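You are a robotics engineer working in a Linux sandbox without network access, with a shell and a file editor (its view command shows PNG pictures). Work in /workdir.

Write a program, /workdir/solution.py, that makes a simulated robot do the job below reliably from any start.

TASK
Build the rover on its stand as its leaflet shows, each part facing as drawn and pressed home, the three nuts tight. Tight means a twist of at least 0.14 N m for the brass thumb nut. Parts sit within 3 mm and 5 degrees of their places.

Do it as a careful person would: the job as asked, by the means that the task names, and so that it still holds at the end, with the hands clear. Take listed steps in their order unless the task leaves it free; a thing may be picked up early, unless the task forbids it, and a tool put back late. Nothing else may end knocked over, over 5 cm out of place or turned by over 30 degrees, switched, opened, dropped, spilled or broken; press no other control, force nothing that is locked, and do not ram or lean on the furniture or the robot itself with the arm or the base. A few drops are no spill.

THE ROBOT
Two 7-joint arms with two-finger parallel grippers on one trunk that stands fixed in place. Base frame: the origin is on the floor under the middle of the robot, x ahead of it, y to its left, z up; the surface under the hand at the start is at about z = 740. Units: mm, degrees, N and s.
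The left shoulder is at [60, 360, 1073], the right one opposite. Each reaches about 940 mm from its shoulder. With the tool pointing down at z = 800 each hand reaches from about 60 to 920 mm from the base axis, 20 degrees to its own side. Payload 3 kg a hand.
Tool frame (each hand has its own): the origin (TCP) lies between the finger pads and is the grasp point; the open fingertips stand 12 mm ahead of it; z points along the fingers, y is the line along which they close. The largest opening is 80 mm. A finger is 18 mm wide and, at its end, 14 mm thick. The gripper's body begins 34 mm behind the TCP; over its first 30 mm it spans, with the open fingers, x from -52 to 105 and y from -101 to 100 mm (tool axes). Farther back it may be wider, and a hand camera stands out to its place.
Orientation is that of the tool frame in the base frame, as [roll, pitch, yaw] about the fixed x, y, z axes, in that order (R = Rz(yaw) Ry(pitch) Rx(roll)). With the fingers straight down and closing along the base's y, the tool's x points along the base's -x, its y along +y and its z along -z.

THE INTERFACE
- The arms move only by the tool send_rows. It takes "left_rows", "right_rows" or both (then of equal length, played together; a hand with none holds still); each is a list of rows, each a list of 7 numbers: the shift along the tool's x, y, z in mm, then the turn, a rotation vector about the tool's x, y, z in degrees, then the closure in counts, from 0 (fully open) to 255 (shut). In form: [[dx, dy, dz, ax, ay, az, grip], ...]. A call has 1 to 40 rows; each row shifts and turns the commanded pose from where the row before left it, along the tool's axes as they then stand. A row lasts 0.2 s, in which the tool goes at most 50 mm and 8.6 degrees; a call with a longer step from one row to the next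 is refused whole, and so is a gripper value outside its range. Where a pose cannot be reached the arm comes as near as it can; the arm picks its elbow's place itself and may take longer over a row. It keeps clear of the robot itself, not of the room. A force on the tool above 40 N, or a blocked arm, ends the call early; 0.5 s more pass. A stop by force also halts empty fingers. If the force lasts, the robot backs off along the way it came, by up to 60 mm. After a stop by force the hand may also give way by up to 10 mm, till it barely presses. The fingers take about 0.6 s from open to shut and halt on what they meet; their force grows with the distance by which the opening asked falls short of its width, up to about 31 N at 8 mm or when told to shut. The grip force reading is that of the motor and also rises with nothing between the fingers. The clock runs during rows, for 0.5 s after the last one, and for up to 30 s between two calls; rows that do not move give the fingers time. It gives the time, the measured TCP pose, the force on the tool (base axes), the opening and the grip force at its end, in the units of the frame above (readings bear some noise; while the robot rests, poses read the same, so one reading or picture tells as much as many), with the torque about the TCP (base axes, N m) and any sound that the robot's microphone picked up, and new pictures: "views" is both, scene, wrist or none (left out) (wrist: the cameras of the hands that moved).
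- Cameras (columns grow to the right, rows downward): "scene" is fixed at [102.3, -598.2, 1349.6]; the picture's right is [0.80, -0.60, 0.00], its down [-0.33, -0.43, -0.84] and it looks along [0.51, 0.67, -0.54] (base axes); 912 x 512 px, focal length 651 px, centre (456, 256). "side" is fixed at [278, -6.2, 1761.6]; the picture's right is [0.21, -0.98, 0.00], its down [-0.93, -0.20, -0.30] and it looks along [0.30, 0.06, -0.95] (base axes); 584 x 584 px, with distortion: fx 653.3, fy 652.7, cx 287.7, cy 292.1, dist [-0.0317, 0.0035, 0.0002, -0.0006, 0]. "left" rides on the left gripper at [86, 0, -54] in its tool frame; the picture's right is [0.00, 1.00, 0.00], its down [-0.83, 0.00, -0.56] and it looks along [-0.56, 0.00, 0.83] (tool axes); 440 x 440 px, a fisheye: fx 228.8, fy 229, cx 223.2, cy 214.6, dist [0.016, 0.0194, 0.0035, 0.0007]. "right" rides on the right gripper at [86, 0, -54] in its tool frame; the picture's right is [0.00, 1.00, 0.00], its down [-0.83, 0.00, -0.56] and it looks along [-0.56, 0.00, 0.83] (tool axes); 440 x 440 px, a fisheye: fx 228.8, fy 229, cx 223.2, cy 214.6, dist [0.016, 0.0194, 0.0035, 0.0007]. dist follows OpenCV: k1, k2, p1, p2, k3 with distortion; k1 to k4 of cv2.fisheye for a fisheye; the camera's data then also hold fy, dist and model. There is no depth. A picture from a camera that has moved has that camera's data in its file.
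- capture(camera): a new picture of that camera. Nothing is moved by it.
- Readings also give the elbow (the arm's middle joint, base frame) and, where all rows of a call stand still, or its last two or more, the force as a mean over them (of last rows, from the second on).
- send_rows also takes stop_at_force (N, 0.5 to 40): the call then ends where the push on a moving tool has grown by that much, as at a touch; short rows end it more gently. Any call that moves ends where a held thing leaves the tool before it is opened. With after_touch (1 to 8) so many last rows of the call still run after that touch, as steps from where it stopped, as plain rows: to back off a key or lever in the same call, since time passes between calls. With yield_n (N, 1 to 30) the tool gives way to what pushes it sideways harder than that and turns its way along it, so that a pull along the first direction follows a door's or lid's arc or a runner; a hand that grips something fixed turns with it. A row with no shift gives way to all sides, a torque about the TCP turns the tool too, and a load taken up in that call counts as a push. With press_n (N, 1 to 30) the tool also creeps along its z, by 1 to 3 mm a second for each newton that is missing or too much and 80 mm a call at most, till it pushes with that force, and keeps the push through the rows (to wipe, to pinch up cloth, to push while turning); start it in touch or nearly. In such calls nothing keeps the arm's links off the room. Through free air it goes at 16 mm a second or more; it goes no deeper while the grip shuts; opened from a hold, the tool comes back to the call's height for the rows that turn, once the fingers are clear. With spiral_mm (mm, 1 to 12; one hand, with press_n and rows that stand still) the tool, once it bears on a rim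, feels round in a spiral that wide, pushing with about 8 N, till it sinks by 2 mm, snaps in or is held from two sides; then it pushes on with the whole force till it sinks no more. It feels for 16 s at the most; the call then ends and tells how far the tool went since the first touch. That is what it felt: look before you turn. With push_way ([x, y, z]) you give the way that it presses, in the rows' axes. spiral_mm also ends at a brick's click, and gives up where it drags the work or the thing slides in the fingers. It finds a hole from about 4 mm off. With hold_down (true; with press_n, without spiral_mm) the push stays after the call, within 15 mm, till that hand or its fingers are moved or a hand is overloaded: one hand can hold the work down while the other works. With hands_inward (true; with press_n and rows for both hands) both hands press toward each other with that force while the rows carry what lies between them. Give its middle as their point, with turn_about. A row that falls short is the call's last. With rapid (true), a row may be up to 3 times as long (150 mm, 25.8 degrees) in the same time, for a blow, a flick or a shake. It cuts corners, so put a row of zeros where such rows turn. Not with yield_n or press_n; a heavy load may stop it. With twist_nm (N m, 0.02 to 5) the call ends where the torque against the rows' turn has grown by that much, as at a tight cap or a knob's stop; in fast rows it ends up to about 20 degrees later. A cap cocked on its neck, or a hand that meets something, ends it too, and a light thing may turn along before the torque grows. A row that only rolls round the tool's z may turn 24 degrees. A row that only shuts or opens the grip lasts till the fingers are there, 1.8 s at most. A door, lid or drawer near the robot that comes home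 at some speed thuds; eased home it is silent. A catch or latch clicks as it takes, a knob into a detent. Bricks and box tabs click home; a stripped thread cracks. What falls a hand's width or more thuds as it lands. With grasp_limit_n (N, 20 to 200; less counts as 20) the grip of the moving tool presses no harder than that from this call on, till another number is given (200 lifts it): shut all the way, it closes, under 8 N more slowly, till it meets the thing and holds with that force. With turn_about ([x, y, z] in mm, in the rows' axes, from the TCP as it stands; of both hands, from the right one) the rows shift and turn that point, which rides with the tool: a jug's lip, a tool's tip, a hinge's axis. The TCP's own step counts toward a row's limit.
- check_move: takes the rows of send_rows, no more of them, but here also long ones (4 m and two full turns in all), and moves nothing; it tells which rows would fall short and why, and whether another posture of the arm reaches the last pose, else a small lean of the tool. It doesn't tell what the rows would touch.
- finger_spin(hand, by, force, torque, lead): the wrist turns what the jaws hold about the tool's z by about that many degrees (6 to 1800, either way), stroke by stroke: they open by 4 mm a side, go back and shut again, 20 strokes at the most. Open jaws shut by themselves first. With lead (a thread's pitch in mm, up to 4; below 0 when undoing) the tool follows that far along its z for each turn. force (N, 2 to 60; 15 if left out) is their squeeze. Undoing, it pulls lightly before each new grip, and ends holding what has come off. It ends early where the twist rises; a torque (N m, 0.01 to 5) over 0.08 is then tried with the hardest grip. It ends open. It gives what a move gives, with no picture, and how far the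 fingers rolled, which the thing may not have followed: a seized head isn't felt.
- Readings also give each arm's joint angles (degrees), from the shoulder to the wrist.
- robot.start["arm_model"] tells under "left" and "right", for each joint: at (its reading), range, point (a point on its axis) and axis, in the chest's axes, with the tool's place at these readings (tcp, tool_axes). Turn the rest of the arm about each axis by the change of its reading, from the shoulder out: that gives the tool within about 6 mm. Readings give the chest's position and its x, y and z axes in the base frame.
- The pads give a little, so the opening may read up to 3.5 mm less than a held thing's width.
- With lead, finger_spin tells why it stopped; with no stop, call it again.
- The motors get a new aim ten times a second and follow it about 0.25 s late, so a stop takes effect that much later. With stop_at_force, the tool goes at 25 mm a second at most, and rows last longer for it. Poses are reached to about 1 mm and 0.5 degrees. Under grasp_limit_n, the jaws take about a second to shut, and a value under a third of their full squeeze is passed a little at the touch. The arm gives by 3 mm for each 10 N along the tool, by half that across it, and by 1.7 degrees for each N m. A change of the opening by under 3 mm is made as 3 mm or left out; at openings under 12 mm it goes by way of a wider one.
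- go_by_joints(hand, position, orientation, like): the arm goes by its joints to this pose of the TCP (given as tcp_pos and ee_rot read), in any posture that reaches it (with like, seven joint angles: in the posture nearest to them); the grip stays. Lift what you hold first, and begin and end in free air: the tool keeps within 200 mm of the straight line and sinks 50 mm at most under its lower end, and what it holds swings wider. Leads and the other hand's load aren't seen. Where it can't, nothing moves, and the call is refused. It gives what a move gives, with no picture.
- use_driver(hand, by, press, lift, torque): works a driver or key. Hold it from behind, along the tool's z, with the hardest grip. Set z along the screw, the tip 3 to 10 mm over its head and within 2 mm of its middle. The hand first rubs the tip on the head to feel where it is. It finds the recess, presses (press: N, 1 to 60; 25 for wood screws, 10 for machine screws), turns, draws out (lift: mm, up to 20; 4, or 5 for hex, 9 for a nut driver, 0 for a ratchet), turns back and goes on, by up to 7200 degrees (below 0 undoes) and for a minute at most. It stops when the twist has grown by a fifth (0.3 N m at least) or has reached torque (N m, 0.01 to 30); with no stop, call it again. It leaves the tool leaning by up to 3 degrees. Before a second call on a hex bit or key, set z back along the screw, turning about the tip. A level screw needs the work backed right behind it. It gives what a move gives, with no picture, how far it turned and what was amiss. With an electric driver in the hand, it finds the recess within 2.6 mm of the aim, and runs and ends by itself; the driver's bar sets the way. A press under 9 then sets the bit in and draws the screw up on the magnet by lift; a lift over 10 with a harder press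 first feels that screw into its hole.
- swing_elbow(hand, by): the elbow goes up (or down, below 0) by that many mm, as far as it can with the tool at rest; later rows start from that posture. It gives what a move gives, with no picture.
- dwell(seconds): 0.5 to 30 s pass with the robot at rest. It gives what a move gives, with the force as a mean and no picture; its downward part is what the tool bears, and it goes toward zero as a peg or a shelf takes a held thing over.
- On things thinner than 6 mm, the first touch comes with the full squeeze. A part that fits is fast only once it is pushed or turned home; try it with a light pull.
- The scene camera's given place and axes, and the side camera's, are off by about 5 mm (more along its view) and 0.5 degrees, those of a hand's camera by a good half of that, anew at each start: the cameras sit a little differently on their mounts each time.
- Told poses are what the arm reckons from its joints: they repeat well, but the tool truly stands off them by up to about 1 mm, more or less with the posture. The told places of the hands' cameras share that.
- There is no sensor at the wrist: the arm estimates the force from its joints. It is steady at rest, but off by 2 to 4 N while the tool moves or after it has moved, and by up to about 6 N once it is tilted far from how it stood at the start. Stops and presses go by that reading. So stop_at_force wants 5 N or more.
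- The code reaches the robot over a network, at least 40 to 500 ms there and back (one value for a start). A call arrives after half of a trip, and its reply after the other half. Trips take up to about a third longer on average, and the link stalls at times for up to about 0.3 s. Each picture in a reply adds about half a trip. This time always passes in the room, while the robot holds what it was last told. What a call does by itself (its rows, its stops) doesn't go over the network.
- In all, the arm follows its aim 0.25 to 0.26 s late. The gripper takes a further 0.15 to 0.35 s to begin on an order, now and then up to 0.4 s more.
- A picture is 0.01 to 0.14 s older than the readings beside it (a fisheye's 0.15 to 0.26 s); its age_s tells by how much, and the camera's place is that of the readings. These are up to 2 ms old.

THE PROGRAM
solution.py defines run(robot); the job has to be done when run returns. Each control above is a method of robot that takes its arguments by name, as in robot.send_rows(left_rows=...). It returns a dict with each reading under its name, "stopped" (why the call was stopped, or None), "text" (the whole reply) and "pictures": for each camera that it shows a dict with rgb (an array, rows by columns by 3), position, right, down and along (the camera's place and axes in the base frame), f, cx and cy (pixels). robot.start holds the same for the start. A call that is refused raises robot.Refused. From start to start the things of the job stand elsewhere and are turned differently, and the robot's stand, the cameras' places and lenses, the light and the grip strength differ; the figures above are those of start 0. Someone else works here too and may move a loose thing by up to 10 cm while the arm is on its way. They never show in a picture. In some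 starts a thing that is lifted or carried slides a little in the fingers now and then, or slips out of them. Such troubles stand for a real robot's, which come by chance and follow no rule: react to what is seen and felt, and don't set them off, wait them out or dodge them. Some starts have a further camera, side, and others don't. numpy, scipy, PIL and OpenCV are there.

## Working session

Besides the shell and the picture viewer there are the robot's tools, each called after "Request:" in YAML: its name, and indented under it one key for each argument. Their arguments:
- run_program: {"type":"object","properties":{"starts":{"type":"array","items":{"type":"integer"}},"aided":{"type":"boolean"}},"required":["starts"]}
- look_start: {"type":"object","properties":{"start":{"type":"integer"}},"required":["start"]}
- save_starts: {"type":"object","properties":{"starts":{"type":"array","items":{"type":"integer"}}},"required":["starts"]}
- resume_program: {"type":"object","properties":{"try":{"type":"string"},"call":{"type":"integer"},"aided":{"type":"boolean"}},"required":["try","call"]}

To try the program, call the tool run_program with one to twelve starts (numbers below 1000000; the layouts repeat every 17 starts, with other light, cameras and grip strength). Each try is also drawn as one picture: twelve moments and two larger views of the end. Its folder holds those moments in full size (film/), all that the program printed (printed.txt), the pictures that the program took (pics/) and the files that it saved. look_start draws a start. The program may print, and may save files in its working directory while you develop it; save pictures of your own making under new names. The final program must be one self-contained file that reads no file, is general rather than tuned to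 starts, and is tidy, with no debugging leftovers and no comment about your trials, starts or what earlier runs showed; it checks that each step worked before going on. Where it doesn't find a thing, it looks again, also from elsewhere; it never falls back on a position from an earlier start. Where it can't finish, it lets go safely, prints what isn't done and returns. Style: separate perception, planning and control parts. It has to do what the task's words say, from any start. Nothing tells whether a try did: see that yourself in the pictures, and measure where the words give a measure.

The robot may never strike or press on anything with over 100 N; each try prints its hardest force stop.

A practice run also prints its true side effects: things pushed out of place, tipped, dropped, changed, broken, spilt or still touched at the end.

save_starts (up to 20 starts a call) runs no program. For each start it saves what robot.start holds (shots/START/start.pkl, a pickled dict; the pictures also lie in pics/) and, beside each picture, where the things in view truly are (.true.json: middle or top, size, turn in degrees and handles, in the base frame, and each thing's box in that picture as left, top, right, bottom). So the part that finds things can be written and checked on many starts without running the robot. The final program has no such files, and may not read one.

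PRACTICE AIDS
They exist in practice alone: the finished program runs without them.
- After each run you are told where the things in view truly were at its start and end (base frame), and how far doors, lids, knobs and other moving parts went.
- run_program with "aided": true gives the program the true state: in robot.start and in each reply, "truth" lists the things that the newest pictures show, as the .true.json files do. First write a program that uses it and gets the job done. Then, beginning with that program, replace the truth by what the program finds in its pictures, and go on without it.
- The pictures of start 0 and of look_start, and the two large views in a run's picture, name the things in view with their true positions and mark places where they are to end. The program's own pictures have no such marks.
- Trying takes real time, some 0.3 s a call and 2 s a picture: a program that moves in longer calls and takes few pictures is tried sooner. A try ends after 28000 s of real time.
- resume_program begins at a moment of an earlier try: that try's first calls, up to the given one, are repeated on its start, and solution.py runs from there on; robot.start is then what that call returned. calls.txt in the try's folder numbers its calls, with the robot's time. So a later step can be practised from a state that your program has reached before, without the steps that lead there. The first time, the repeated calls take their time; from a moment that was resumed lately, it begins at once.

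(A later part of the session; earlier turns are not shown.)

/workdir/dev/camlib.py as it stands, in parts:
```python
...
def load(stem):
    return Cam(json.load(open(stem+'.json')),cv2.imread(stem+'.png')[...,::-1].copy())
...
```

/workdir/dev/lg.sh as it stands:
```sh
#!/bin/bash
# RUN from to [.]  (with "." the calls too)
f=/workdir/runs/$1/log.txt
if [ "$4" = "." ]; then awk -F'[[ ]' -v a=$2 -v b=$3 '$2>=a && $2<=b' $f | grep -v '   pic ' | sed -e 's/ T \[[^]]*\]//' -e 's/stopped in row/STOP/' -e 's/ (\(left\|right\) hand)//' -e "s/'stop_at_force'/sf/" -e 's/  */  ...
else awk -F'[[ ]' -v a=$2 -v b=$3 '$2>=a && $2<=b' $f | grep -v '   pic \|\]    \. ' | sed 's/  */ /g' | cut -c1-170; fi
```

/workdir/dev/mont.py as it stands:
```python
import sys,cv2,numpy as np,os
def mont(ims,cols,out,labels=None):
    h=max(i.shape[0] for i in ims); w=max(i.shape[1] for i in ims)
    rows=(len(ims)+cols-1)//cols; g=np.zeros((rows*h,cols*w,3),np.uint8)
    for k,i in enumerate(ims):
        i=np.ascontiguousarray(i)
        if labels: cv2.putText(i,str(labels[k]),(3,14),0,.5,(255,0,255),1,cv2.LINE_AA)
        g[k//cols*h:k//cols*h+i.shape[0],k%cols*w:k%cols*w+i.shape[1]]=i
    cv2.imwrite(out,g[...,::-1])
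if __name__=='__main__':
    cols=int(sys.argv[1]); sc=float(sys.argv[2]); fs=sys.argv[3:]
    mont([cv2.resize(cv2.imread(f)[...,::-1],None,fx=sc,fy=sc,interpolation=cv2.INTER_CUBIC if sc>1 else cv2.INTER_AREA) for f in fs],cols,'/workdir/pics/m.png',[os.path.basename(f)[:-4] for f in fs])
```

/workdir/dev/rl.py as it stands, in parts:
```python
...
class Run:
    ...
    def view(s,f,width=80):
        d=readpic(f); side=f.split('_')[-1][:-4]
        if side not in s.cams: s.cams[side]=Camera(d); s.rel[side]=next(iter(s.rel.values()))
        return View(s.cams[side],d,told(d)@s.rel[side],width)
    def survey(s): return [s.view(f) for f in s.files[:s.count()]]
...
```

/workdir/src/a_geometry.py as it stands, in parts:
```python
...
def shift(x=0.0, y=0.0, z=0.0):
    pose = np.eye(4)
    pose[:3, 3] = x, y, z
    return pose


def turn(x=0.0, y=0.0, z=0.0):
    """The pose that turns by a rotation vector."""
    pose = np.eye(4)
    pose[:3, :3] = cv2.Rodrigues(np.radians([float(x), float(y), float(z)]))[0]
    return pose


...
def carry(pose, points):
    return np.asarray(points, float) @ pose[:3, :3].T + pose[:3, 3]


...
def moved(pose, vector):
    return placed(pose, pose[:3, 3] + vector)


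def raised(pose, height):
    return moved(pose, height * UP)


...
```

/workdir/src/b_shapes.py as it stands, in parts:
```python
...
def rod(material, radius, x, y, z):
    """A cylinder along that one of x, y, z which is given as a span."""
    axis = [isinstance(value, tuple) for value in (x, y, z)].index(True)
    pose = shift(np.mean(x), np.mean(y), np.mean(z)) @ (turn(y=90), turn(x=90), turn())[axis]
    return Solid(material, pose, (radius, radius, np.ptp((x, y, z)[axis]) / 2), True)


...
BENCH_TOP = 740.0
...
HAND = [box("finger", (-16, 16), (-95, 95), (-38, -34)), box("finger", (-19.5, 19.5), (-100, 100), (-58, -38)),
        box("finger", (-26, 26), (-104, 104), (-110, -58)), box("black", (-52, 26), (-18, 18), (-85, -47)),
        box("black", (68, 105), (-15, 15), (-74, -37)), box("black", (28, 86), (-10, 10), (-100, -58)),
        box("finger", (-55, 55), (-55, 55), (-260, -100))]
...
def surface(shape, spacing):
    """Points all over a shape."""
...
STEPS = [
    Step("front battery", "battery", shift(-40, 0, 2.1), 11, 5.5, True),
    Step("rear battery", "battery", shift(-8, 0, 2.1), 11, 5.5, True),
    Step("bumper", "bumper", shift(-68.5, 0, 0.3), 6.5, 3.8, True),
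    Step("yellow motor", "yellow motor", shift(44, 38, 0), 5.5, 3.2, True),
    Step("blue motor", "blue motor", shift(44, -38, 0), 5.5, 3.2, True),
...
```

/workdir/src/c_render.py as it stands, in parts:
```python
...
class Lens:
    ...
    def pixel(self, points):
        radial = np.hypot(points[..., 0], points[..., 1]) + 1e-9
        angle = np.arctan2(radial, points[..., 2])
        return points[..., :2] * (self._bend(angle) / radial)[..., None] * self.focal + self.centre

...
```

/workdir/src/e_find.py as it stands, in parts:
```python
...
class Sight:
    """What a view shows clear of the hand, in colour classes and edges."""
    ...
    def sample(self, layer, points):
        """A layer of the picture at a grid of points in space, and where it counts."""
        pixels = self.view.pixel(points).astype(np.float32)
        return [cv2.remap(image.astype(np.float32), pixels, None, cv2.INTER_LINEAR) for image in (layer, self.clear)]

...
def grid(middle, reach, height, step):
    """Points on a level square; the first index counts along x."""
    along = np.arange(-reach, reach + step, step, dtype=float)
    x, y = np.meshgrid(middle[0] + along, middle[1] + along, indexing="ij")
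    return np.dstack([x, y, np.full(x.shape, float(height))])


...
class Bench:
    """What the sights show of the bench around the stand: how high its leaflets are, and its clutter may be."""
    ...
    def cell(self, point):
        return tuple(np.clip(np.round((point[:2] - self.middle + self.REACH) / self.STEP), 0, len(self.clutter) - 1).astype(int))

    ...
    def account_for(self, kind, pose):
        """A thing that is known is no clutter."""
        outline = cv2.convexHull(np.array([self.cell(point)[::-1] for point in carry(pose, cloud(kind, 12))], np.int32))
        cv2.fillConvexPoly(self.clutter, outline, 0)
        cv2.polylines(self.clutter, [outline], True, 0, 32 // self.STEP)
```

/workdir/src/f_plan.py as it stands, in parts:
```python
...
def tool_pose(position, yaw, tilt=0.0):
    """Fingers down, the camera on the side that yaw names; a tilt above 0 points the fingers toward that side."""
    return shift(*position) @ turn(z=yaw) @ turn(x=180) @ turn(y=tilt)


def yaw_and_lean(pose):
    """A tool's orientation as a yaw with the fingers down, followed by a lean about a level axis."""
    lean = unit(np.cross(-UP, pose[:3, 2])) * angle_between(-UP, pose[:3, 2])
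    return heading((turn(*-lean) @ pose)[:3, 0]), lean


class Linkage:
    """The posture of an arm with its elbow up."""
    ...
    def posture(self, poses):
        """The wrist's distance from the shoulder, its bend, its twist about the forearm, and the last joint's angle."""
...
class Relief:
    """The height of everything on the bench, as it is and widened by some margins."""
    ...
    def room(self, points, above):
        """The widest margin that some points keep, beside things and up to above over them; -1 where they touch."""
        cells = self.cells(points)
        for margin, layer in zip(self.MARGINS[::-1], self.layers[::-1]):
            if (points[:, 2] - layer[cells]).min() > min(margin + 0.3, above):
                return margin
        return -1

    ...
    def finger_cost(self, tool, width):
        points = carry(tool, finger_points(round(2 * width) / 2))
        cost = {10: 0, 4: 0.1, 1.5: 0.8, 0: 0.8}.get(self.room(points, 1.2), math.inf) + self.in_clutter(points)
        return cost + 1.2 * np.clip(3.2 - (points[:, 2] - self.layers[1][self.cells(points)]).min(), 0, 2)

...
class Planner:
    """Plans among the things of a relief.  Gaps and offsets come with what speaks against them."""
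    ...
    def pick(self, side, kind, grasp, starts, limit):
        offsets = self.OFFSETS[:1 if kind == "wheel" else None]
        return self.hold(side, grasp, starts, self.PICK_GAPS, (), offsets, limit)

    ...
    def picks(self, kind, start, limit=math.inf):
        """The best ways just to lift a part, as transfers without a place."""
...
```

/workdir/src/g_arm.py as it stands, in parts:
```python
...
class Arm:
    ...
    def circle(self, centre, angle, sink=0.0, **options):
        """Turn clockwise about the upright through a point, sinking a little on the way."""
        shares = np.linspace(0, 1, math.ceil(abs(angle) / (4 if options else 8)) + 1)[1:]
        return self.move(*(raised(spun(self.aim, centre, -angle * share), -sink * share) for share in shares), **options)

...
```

```bash
cd /workdir; dev/lg.sh 011_start108 625 720 | head -30; cat > dev/t_gap.py <<'E'
exec(open('/workdir/dev/rl.py').read())
r=Run('012_start125'); S=[Sight(v) for v in r.survey()]; B=Bench(S,r.stand[:3,3])
start=pickle.load(open('/workdir/shots/2/start.pkl','rb')); LK={s:Linkage(start,s) for s in('left','right')}
foot=np.where((B.leaflets>0).any(0),(B.leaflets>0).argmax(0),0)*2-520+B.middle[0]; ys=np.arange(len(foot))*2-520+B.middle[1]
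print([(int(y),int(f)) for y,f,g in zip(ys[1:],foot[1:],foot) if abs(f-g)>6])
pickle.dump(B.__dict__,open('/tmp/b125.pkl','wb'))
print(start['arm_model']['right'])
E
python3 dev/t_gap.py
```

```text
[625 t=1022] seat left nut 0.99 [-0.2 0.3 0.4 0.8 0.4 0.2] rover [-0.5 -0.8 0.1 -0.1 0. -0.2]
[625 t=1022] DONE left nut True False
[625 t=1022] ===== right nut
[625 t=1022] SETBACK no way to take the part
[642 t=1050] stock nut [(0.97, [903.0, -361.0], 2)]
[642 t=1050] SETBACK no way to take the part
[651 t=1062] stock nut [(0.97, [903.0, -361.0], 0)]
[651 t=1062] SETBACK no way to take the part
[660 t=1074] stock nut [(0.97, [903.0, -361.0], 1)]
[660 t=1074] SETBACK no way to take the part
[669 t=1086] stock nut [(0.97, [903.0, -360.0], 4)]
[669 t=1086] SETBACK no way to take the part
[679 t=1099] stock nut [(0.97, [903.0, -361.0], -1)]
[679 t=1099] SETBACK no way to take the part
[688 t=1110] stock nut [(0.97, [903.0, -361.0], 2)]
[688 t=1110] SETBACK no way to take the part
[697 t=1122] stock nut [(0.98, [903.0, -361.0], 2)]
[697 t=1122] SETBACK no way to take the part
[706 t=1133] stock nut [(0.97, [903.0, -360.0], 4)]
[706 t=1133] SETBACK no way to take the part
[(-465, 1031), (-319, 871), (-317, 859), (-315, 851), (127, 1031), (225, 849)]
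{'at': [4.62, 9.2, 6.44, 114.8, -1.23, 56.04, 11.65], 'range': [[-164.0, 164.0], [-99.0, 99.0], [-164.0, 164.0], [6.0, 174.0], [-164.0, 164.0], [-33.0, 179.0], [-209.0, 119.0]], 'point': [[60.0, -360.0, 0.0], [60.0, -360.0, 0.0], [110.4, -355.9, 311.9], [190.3, -340.2, 298.8], [547.7, -268.1, 152.8], [547.7, -268.1, 152.8], [633.9, -250.3, 45.9]], 'axis': [[0.0, 0.0, 1.0], [-0.0806, 0.9967, 0.0], [0.1594, 0.0129, 0.9871], [-0.1905, 0.9815, 0.0179], [0.8124, 0.1679, -0.5583], [-0.2023, 0.9793, 0.0001], [0.0003, 0.0001, -1.0]], 'slides': [False, False, False, False, False, False, False], 'tcp': [634.0, -250.3, -54.1], 'tool_axes': [[-1.0, -0.0005, -0.0003], [-0.0005, 1.0, 0.0001], [0.0003, 0.0001, -1.0]]}
```

```bash
cd /workdir; cat > dev/t_gap.py <<'E'
exec(open('/workdir/dev/lib.py').read())
B=Bench.__new__(Bench); B.__dict__=pickle.load(open('/tmp/b125.pkl','rb'))
start=pickle.load(open('/workdir/shots/2/start.pkl','rb')); LK={s:Linkage(start,s) for s in('left','right')}
nut=shift(902.3,-362,740); B.account_for('nut',nut)
R=Relief(B,[]); 
parts=[surface([s],7) for s in HAND[:-1]]+[surface([rod('finger',50,0,0,(-260,-100))],12)]
HAND_POINTS=np.vstack(parts)
out=[]
for yaw in range(0,360,10):
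  for tilt in (-30,-24,-18,-12,-6,0,6,12,18,24,30,38,46):
    for slant in (0,10,-10,18,-18,25,-25,33,-33):
      for off in (0,9,-9,17,-17,24,-24):
          bite=1.5
          tool=tool_pose((902.3,-362,750.4),yaw,tilt)@turn(x=slant)@shift(0,off,bite-12)
          po=LK['right'].posture(np.array([tool,raised(tool,60)]))
          if po[0].max()<716 and po[1].min()>12 and po[2].max()<70:
            h=R.room(carry(tool,HAND_POINTS),10)
            if h>0:
                f=min(R.finger_cost(tool,21.6+2*abs(off)+g)+d for g,d in Planner.PICK_GAPS)
                if f<9: out.append((max(0,po[0].max()-686)**2/196+{10:0,4:1,1.5:4}[h]+abs(off)/8+f,yaw,tilt,slant,off,po[0].max(),po[3][0],h,f))
for sl in (0,10,18,25,33):
    for o in sorted(o for o in out if abs(o[3])==sl)[:6]: print(np.round(o,1))
E
python3 dev/t_gap.py
```

```text
[ 12.2 240.  -18.    0.   24.  714.2 -72.6   1.5   1.1]
```

```bash
cd /workdir; ls runs/012_start125/film; python3 - <<'E'
import cv2,numpy as np,glob
fs=sorted(glob.glob('/workdir/runs/012_start12[0-6]/film/*.png'))
print(len(fs), cv2.imread(fs[0]).shape)
E
ls shots/2 shots/2/pics
```

```text
00_0s.png
01_46s.png
02_118s.png
03_167s.png
04_267s.png
05_409s.png
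06_627s.png
07_816s.png
08_1011s.png
09_1180s.png
10_1459s.png
11_1758s.png
84 (400, 640, 3)
shots/2:
pics
start.pkl

shots/2/pics:
000_left.json
000_left.png
000_left.true.json
000_right.json
000_right.png
000_right.true.json
000_scene.json
000_scene.png
000_scene.true.json
000_side.json
000_side.png
000_side.true.json
```

```bash
cd /workdir; cat > /tmp/a.py <<'E'
exec(open('/workdir/dev/rl.py').read())
r=Run('012_start125')
p=[x['pic'] for x in r.R if x['call']==643][0]
ims=[]
for f in [r.files[p-5],r.files[p-4],r.files[p-1]]:
    v=r.view(f); im=cv2.resize((v.image*1.4).clip(0,255).astype(np.uint8),None,fx=2,fy=2,interpolation=cv2.INTER_CUBIC)
    for x0,y in ((851,-315),(845,-465)):
        t=np.linspace(0,139,40); P=np.c_[x0+t,np.full(40,y),740+2.3*t]
        for q in v.pixel(P): cv2.circle(im,tuple(((q+.5)*2).astype(int)),1,(255,0,0),-1)
        P=np.c_[np.full(40,x0),y+np.sign(y+400)*t,np.full(40,740)]
        for q in v.pixel(P): cv2.circle(im,tuple(((q+.5)*2).astype(int)),1,(255,0,0),-1)
    ims.append(im[:760,140:800])
cv2.imwrite('/workdir/pics/m.png',np.hstack(ims)[...,::-1])
E
python3 /tmp/a.py
```

```text
(no output)
```

View /workdir/pics/m.png

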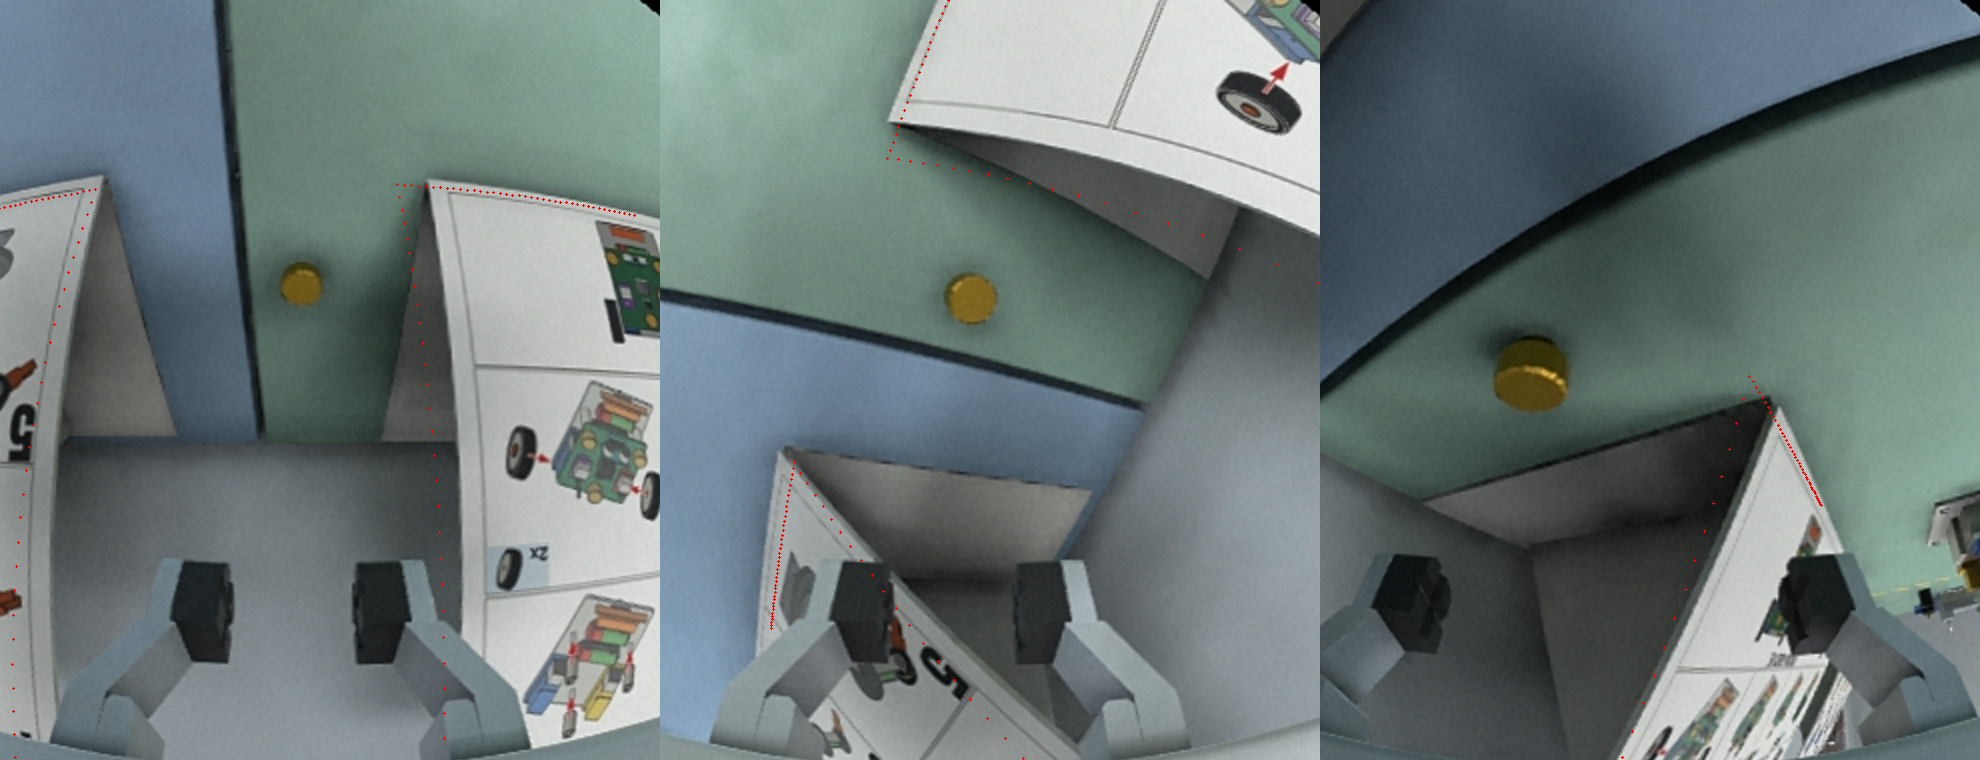

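```bash
cd /workdir; cat > dev/t_gap.py <<'E'
exec(open('/workdir/dev/rl.py').read())
start=pickle.load(open('/workdir/shots/2/start.pkl','rb')); LK={s:Linkage(start,s) for s in('left','right')}
def trim(self,sights):
    points = grid(self.middle, self.REACH, BENCH_TOP, self.STEP)
    for sight in sights:
        paper, clear = sight.sample(sight.classes[..., -2:].sum(2) > 60, points)
        bare = cv2.erode(((paper < 0.5) & (clear > 0.9)).astype(np.uint8), np.ones((5, 5), np.uint8)) > 0
        self.leaflets[bare] = np.minimum(self.leaflets,self.cores)[bare]
tiles=[]
for name,call in (('012_start125',643),('011_start108',0)):
    r=Run(name); S=[Sight(v) for v in r.survey()]; B=Bench(S,r.stand[:3,3]); B.cores=minimum_filter1d(B.leaflets,17,axis=1)
    nut=shift(902.3,-362,740); B.account_for('nut',nut)
    if call: p=[x['pic'] for x in r.R if x['call']==643][0]; near=[Sight(r.view(f,26)) for f in r.files[p-3:p-1]]
    else: near=[Sight(r.view(f,26)) for f in r.files[-2:]]
    step=STEPS[11]; seat=r.chassis@step.seat
    for it in range(2):
        P=Planner(LK,Relief(B,[('stand',r.stand),('chassis',r.chassis)]))
        for dx,dy in((0,0),(2,0),(0,2),(-2,-2)):
            pk=P.picks('nut',moved(nut,(dx,dy,0))@turn(z=dx*3+dy*2))
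            print(name,it,dx,dy,[(round(t.cost,1),t.grasp.tilt,round(yaw_and_lean(t.pick.tool)[0]),round(t.pick.opening)) for t in pk[:4]])
        tiles.append(cv2.resize(np.clip(B.leaflets+(B.leaflets>0)*60,0,255).astype(np.uint8)[300:460,20:420][::-1,::-1],None,fx=2,fy=2))
        trim(B,near)
cv2.imwrite('/workdir/pics/m.png',np.vstack([np.hstack(tiles[:2]),np.hstack(tiles[2:])]))
E
python3 dev/t_gap.py
```

```text
012_start125 0 0 0 []
012_start125 0 2 0 []
012_start125 0 0 2 []
012_start125 0 -2 -2 []
012_start125 1 0 0 []
012_start125 1 2 0 []
012_start125 1 0 2 [(np.float64(15.2), -18, -131, 80), (np.float64(15.6), -18, -131, 80)]
012_start125 1 -2 -2 [(np.float64(11.4), -18, -130, 80), (np.float64(11.8), -18, -130, 80), (np.float64(12.2), -18, -130, 80)]
011_start108 0 0 0 []
011_start108 0 2 0 []
011_start108 0 0 2 []
011_start108 0 -2 -2 []
011_start108 1 0 0 []
011_start108 1 2 0 []
011_start108 1 0 2 [(np.float64(15.6), -18, -131, 80), (np.float64(16.0), -18, -131, 76)]
011_start108 1 -2 -2 []
```

View /workdir/pics/m.png

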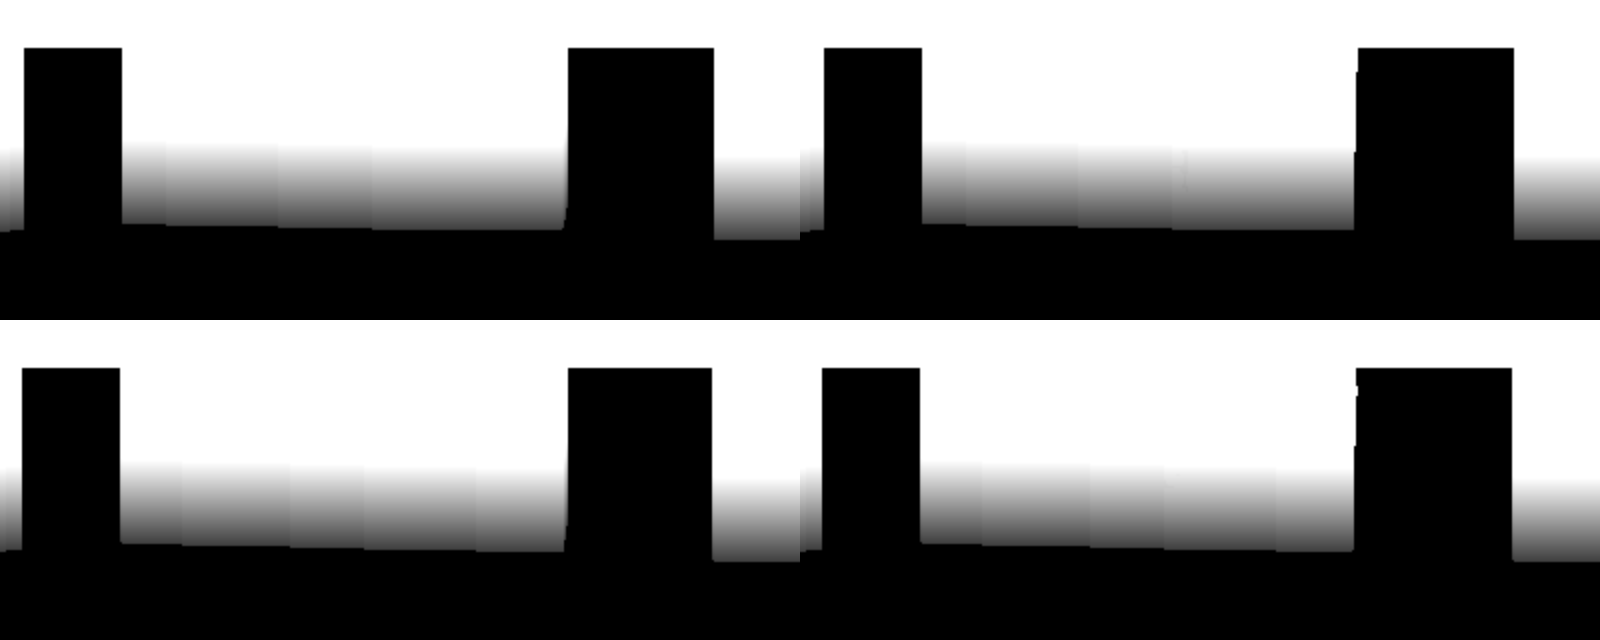

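```bash
cd /workdir; cat > dev/t_gap2.py <<'E'
exec(open('/workdir/dev/lib.py').read())
B=Bench.__new__(Bench); B.__dict__=pickle.load(open('/tmp/b125.pkl','rb'))
start=pickle.load(open('/workdir/shots/2/start.pkl','rb')); LK={s:Linkage(start,s) for s in('left','right')}
nut=shift(902.3,-362,740); B.account_for('nut',nut)
j=B.cell(np.array([900,-400]))[1]; B.leaflets[:,j:j+80]=np.minimum(B.leaflets,minimum_filter1d(B.leaflets,13,axis=1))[:,j:j+80]
R=Relief(B,[]); 
out=[]
G=np.array([(yaw,tilt,slant,off,ox) for yaw in range(0,360,4) for tilt in (-27,-24,-21,-18,-15,-12,-6,0,6,12,18,24,30,38,46) for slant in (0,8,-8,16,-16,24,-24,32,-32) for off in (0,12,-12,24,-24) for ox in (0,)])
cache={}
T=np.array([tool_pose((902.3,-362,750.4),y,t)@turn(x=s)@shift(ox,o,-10.5) for y,t,s,o,ox in G])
po=LK['right'].posture(T); ok=(po[0]<716)&(po[1]>12)&(po[2]<70)&(po[3]<95)&(po[3]>-198)
print(ok.sum())
for n in np.flatnonzero(ok):
    h=R.room(carry(T[n],HAND_POINTS),10)
    if h>0:
        f=min(R.finger_cost(T[n],21.6+2*abs(G[n,3])+g)+d for g,d in Planner.PICK_GAPS)
        if f<9: out.append((max(0,po[0][n]-686)**2/196+{10:0,4:1,1.5:4}[h]+abs(G[n,3])/8+f,*G[n],po[0][n],po[3][n],h,f))
for sl in (0,8,16,24,32):
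    L=sorted(o for o in out if abs(o[3])==sl); print('slant',sl,len(L))
    for o in L[:6]: print(np.round(o,1))
E
time python3 dev/t_gap2.py
```

```text
10295
slant 0 11
[  7.9 232.  -18.    0.   24.    0.  709.2 -64.8   4.    1.1]
[  8.2 240.  -21.    0.   24.    0.  711.  -76.    4.    1. ]
[  8.3 236.  -18.    0.   24.    0.  711.6 -68.8   4.    1. ]
[  9.1 240.  -18.    0.   24.    0.  714.2 -72.6   4.    1. ]
[  9.5 236.  -15.    0.   24.    0.  715.7 -65.5   4.    1. ]
[ 10.  232.  -21.    0.   24.    0.  705.1 -68.4   1.5   1.1]
slant 8 3
[  7.4 236.  -15.    8.    0.    0.  715.  -63.    4.    2.1]
[  9.5 228.  -15.    8.    0.    0.  712.  -53.3   1.5   2.1]
[  9.9 232.  -15.    8.    0.    0.  713.3 -58.2   1.5   2.1]
slant 16 1
[ 11.  248.   -6.   16.    0.    0.  708.6 -66.6   1.5   4.4]
slant 24 0
slant 32 0
real	0m4.574s
user	0m4.737s
sys	0m0.040s
```

```bash
cd /workdir; head -40 dev/x_probe.py; cat runs/01[12]*/log.txt | grep -o "q \[[^]]*\]" | sed 's/q \[//; s/\]//' | awk '{print $4}' | sort -n | uniq -c | head
```

```text
def run(robot):
    a=Arm(robot,'left'); r=Arm(robot,'right')
    r.move(*r.linkage.sweep(r.aim,tool_pose((330,-560,1020),165),r.joints[6]))
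    def go(T,arm=a): return arm.move(*arm.linkage.sweep(arm.aim,T,arm.joints[6]),rest=1)
    stud=np.array([738.8,30.05,807.8])
    if START==68:
        a.move(*a.linkage.sweep(a.aim,tool_pose((330,560,1020),195),a.joints[6]))
        for tilt in (0,20,30,38,46):
            for st in (690,700,704,707,710,713):
                x=700
                T=lambda x: tool_pose((x,-360,800),0,tilt)
                while r.linkage.posture(T(x))[0]<st: x+=.5
                rows=[[float(v) for v in six(inverse(r.aim)@T(x))]+[0]]
                print(tilt,st,x,np.round(r.linkage.posture(T(x))),robot.check_move(right_rows=rows)['text'][:150].replace('\n',' '))
        for tilt,st in ((0,696),(0,702),(0,706),(0,709),(25,700),(25,706),(25,709),(38,700),(46,700),(-20,704)):
            x=600; T=lambda x: tool_pose((x,-380,900),180,-tilt)
            while r.linkage.posture(T(x))[0]<st: x+=.5
            ok=go(T(x),r); r.move(rest=2); print(tilt,st,x,ok,np.round(r.linkage.posture(T(x))),six(inverse(T(x))@r.pose),r.joints,r.force)
        go(tool_pose((500,-380,1000),180),r)
        t=r.reply['t']; rep=r.call('go_by_joints',position=[450,-400,1000],orientation=[180,0,180],like=[0,0,0,120,0,64,0]); print(rep['text'][:400],rep['t']-t)
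        return
    a.set_jaws(0)
    go(tool_pose((738,110,880),180))
    ys={0:(-70,-103),17:(-85,-106),34:(-93,),51:(-99,)}[START]
    for y in ys:
        out=[]
        for x in (0,12,-12,18,-18,22,-22,26,-26,30,-30):
            T=tool_pose(stud+(x,-y,-34),180)
            a.move(raised(T,8)); a.settle(raised(T,4)); free=a.feel(-22*UP,5,1.5)
            out.append((x,None if free else round(T[2,3]-a.pose[2,3],1))); a.move(raised(a.aim,T[2,3]+8-a.aim[2,3]))
        print(y,out)
      2 22
      3 24
      5 25
     12 26
     14 27
      5 28
      2 29
      6 30
      1 32
      2 35
```

```bash
cd /workdir; cat runs/009_start68/printed.txt | cut -c1-220 | head -60; grep -h "q \[[ 0-9-]* 2[2-6] [ 0-9-]* [0-9-]* *[0-9-]*\]" runs/012*/log.txt | awk -F'q \\[' '{split($2,a," "); if (a[4]<30) print}' | cut -c1-170 | head -5
```

```text
0 690 835.0 [ 690.   58.    0. -180.] right hand would fall short: row 1 (row 1: joint 7 at its end (1 is at the shoulder); short by 89.0 mm and 26.0 degrees; another posture of the arm re
0 700 845.0 [ 700.   60.    0. -180.] right hand would fall short: row 1 (row 1: joint 7 at its end (1 is at the shoulder); short by 93.0 mm and 26.0 degrees; another posture of the arm re
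0 704 849.0 [ 704.   62.    0. -180.] right hand would fall short: row 1 (row 1: joint 7 at its end (1 is at the shoulder); short by 95.0 mm and 26.0 degrees; another posture of the arm re
0 707 852.0 [ 707.   63.    0. -180.] right hand would fall short: row 1 (row 1: joint 7 at its end (1 is at the shoulder); short by 95.0 mm and 26.0 degrees; another posture of the arm re
0 710 855.0 [ 710.   64.    0. -180.] right hand would fall short: row 1 (row 1: joint 7 at its end (1 is at the shoulder); short by 97.0 mm and 27.0 degrees; another posture of the arm re
0 713 858.0 [ 713.   66.    0. -180.] right hand would fall short: row 1 (row 1: joint 7 at its end (1 is at the shoulder); short by 97.0 mm and 27.0 degrees; another posture of the arm re
20 690 895.0 [ 690.   34.    0. -180.] right hand would fall short: row 1 (row 1: joint 7 at its end (1 is at the shoulder); short by 80.0 mm and 21.0 degrees; another posture of the arm re
20 700 905.0 [ 700.   37.    0. -180.] right hand would fall short: row 1 (row 1: joint 7 at its end (1 is at the shoulder); short by 84.0 mm and 22.0 degrees; another posture of the arm re
20 704 909.0 [ 704.   38.    0. -180.] right hand would fall short: row 1 (row 1: joint 7 at its end (1 is at the shoulder); short by 85.0 mm and 22.0 degrees; another posture of the arm re
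20 707 912.0 [ 707.   39.    0. -180.] right hand would fall short: row 1 (row 1: joint 7 at its end (1 is at the shoulder); short by 86.0 mm and 22.0 degrees; another posture of the arm re
20 710 915.0 [ 710.   41.    0. -180.] right hand would fall short: row 1 (row 1: joint 7 at its end (1 is at the shoulder); short by 87.0 mm and 23.0 degrees; another posture of the arm re
20 713 918.0 [ 713.   42.    0. -180.] right hand would fall short: row 1 (row 1: joint 7 at its end (1 is at the shoulder); short by 91.0 mm and 23.0 degrees; another posture of the arm re
30 690 916.0 [ 690.   22.    0. -180.] right hand would fall short: row 1 (row 1: joint 7 at its end (1 is at the shoulder); short by 63.0 mm and 16.0 degrees; another posture of the arm re
30 700 926.0 [ 700.   24.    0. -180.] right hand would fall short: row 1 (row 1: joint 7 at its end (1 is at the shoulder); short by 68.0 mm and 17.0 degrees; another posture of the arm re
30 704 930.0 [ 704.   26.    0. -180.] right hand would fall short: row 1 (row 1: joint 7 at its end (1 is at the shoulder); short by 71.0 mm and 18.0 degrees; another posture of the arm re
30 707 933.0 [ 707.   27.    0. -180.] right hand would fall short: row 1 (row 1: joint 7 at its end (1 is at the shoulder); short by 73.0 mm and 18.0 degrees; another posture of the arm re
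30 710 936.5 [ 710.   28.    0. -180.] right hand would fall short: row 1 (row 1: joint 7 at its end (1 is at the shoulder); short by 73.0 mm and 18.0 degrees; another posture of the arm re
30 713 939.5 [ 713.   30.    0. -180.] right hand would fall short: row 1 (row 1: joint 7 at its end (1 is at the shoulder); short by 75.0 mm and 19.0 degrees; another posture of the arm re
38 690 927.0 [ 690.   11.    0. -180.] right hand would fall short: row 1 (row 1: joint 7 at its end (1 is at the shoulder); short by 45.0 mm and 11.0 degrees; another posture of the arm re
38 700 937.5 [ 700.   14.    0. -180.] right hand would fall short: row 1 (row 1: joint 7 at its end (1 is at the shoulder); short by 51.0 mm and 12.0 degrees; another posture of the arm re
38 704 941.5 [ 704.   16.    0. -180.] right hand would fall short: row 1 (row 1: joint 7 at its end (1 is at the shoulder); short by 52.0 mm and 13.0 degrees; another posture of the arm re
38 707 944.5 [ 707.   17.    0. -180.] right hand would fall short: row 1 (row 1: joint 7 at its end (1 is at the shoulder); short by 54.0 mm and 13.0 degrees; another posture of the arm re
38 710 947.5 [ 710.   18.    0. -180.] right hand would fall short: row 1 (row 1: joint 7 at its end (1 is at the shoulder); short by 56.0 mm and 13.0 degrees; another posture of the arm re
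38 713 950.5 [ 713.   20.    0. -180.] right hand would fall short: row 1 (row 1: joint 7 at its end (1 is at the shoulder); short by 57.0 mm and 14.0 degrees; another posture of the arm re
46 690 932.5 [ 690.    1.    0. -180.] right hand would fall short: row 1 (row 1: joint 7 at its end (1 is at the shoulder); short by 22.0 mm and 6.0 degrees; another posture of the arm rea
46 700 943.0 [ 700.    4.    0. -180.] right hand would fall short: row 1 (row 1: joint 7 at its end (1 is at the shoulder); short by 29.0 mm and 7.0 degrees; another posture of the arm rea
46 704 947.0 [ 704.    5.    0. -180.] right hand would fall short: row 1 (row 1: joint 7 at its end (1 is at the shoulder); short by 31.0 mm and 8.0 degrees; another posture of the arm rea
46 707 950.5 [ 707.    7.    0. -180.] right hand would fall short: row 1 (row 1: joint 7 at its end (1 is at the shoulder); short by 33.0 mm and 8.0 degrees; another posture of the arm rea
46 710 953.5 [ 710.    8.    0. -180.] right hand would fall short: row 1 (row 1: joint 7 at its end (1 is at the shoulder); short by 35.0 mm and 8.0 degrees; another posture of the arm rea
46 713 956.5 [ 713.    9.    0. -180.] right hand would fall short: row 1 (row 1: joint 7 at its end (1 is at the shoulder); short by 37.0 mm and 9.0 degrees; another posture of the arm rea
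0 696 843.0 True [696.  67.   0.  -1.] [-0.1  0.5  0.3  0.  -0.1  0.2] [7.0, 57.4, -15.3, 56.2, 13.9, 67.8, -6.5] [0.  2.2 0.8]
0 702 849.0 True [702.  69.   0.  -1.] [ 0.2  0.1  0.7  0.  -0.1  0.2] [6.3, 59.6, -15.1, 52.2, 13.8, 69.5, -6.1] [-0.2  2.1  1. ]
0 706 853.0 True [706.  71.   0.  -1.] [ 0.6  0.5  0.8  0.  -0.1  0.2] [5.9, 61.0, -14.9, 49.5, 13.8, 70.7, -5.9] [0.1 2.8 0.5]
0 709 856.0 True [709.  72.   0.  -1.] [ 0.5  0.6  0.2  0.  -0.1  0.2] [5.5, 62.4, -14.8, 46.8, 13.8, 71.9, -5.6] [-0.4  2.4  0. ]
25 700 926.5 True [700.  39.   1.  -2.] [ 0.2  0.1 -0.5  0.1  0.2  0.2] [5.9, 63.3, -13.3, 53.2, 16.8, 40.1, -8.0] [-1.4 -0.2 -2.1]
25 706 932.5 True [706.  41.   1.  -2.] [-1.  -0.3 -2.9  0.6  0.   0.4] [5.5, 65.6, -13.7, 48.8, 16.3, 41.9, -6.8] [-4.8 -0.7  1.5]
25 709 935.5 True [709.  42.   1.  -2.] [-1.6 -1.  -4.1  0.9 -0.1  0.4] [5.3, 66.7, -13.9, 46.6, 16.0, 42.9, -6.4] [-6.4 -1.5  3.8]
38 700 953.5 False [700.  23.   2.  -3.] [-4.8 -2.3 -8.2  1.4 -0.8  0.2] [5.9, 65.4, -12.4, 54.7, 18.5, 22.4, -9.4] [-12.4  -1.6   8.6]
46 700 963.5 False [700.  12.   4.  -4.] [  1.   -2.2 -14.2   1.9   5.3   0.4] [6.3, 65.0, -12.5, 56.5, 18.9, 19.1, -9.3] [-5.3  0.4 -0.2]
-20 704 774.0 True [704.  91.   0.  -1.] [-0.1 -1.6  0.1  0.   0.3 -0.7] [5.2, 59.5, -13.9, 49.2, 10.5, 92.6, -6.1] [0.  2.2 0. ]
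t: 38.1
left_tcp_pos: [329.5, 559.8, 1020.3]
left_ee_rot: [180.0, 0.0, -164.9]
left_ft_force: [-0.3, 0.0, -0.5]
left_torque: [0.09, -0.11, -0.03]
left_gripper_width: 80.1
left_gripper_force: 0.0
left_joint angles: [-18.9, -36.8, -18.0, 159.7, -12.9, 56.4, -11.2]
left_elbow: [-67.7, 342.9, 1373.2]
right_tcp_pos: [450.6, -399.9, 999.8]
right_ee_rot: [180.0, 0.1, -179.7]
right_ft_force: [-0.7, 0.9, - 2.1000000000000014
```

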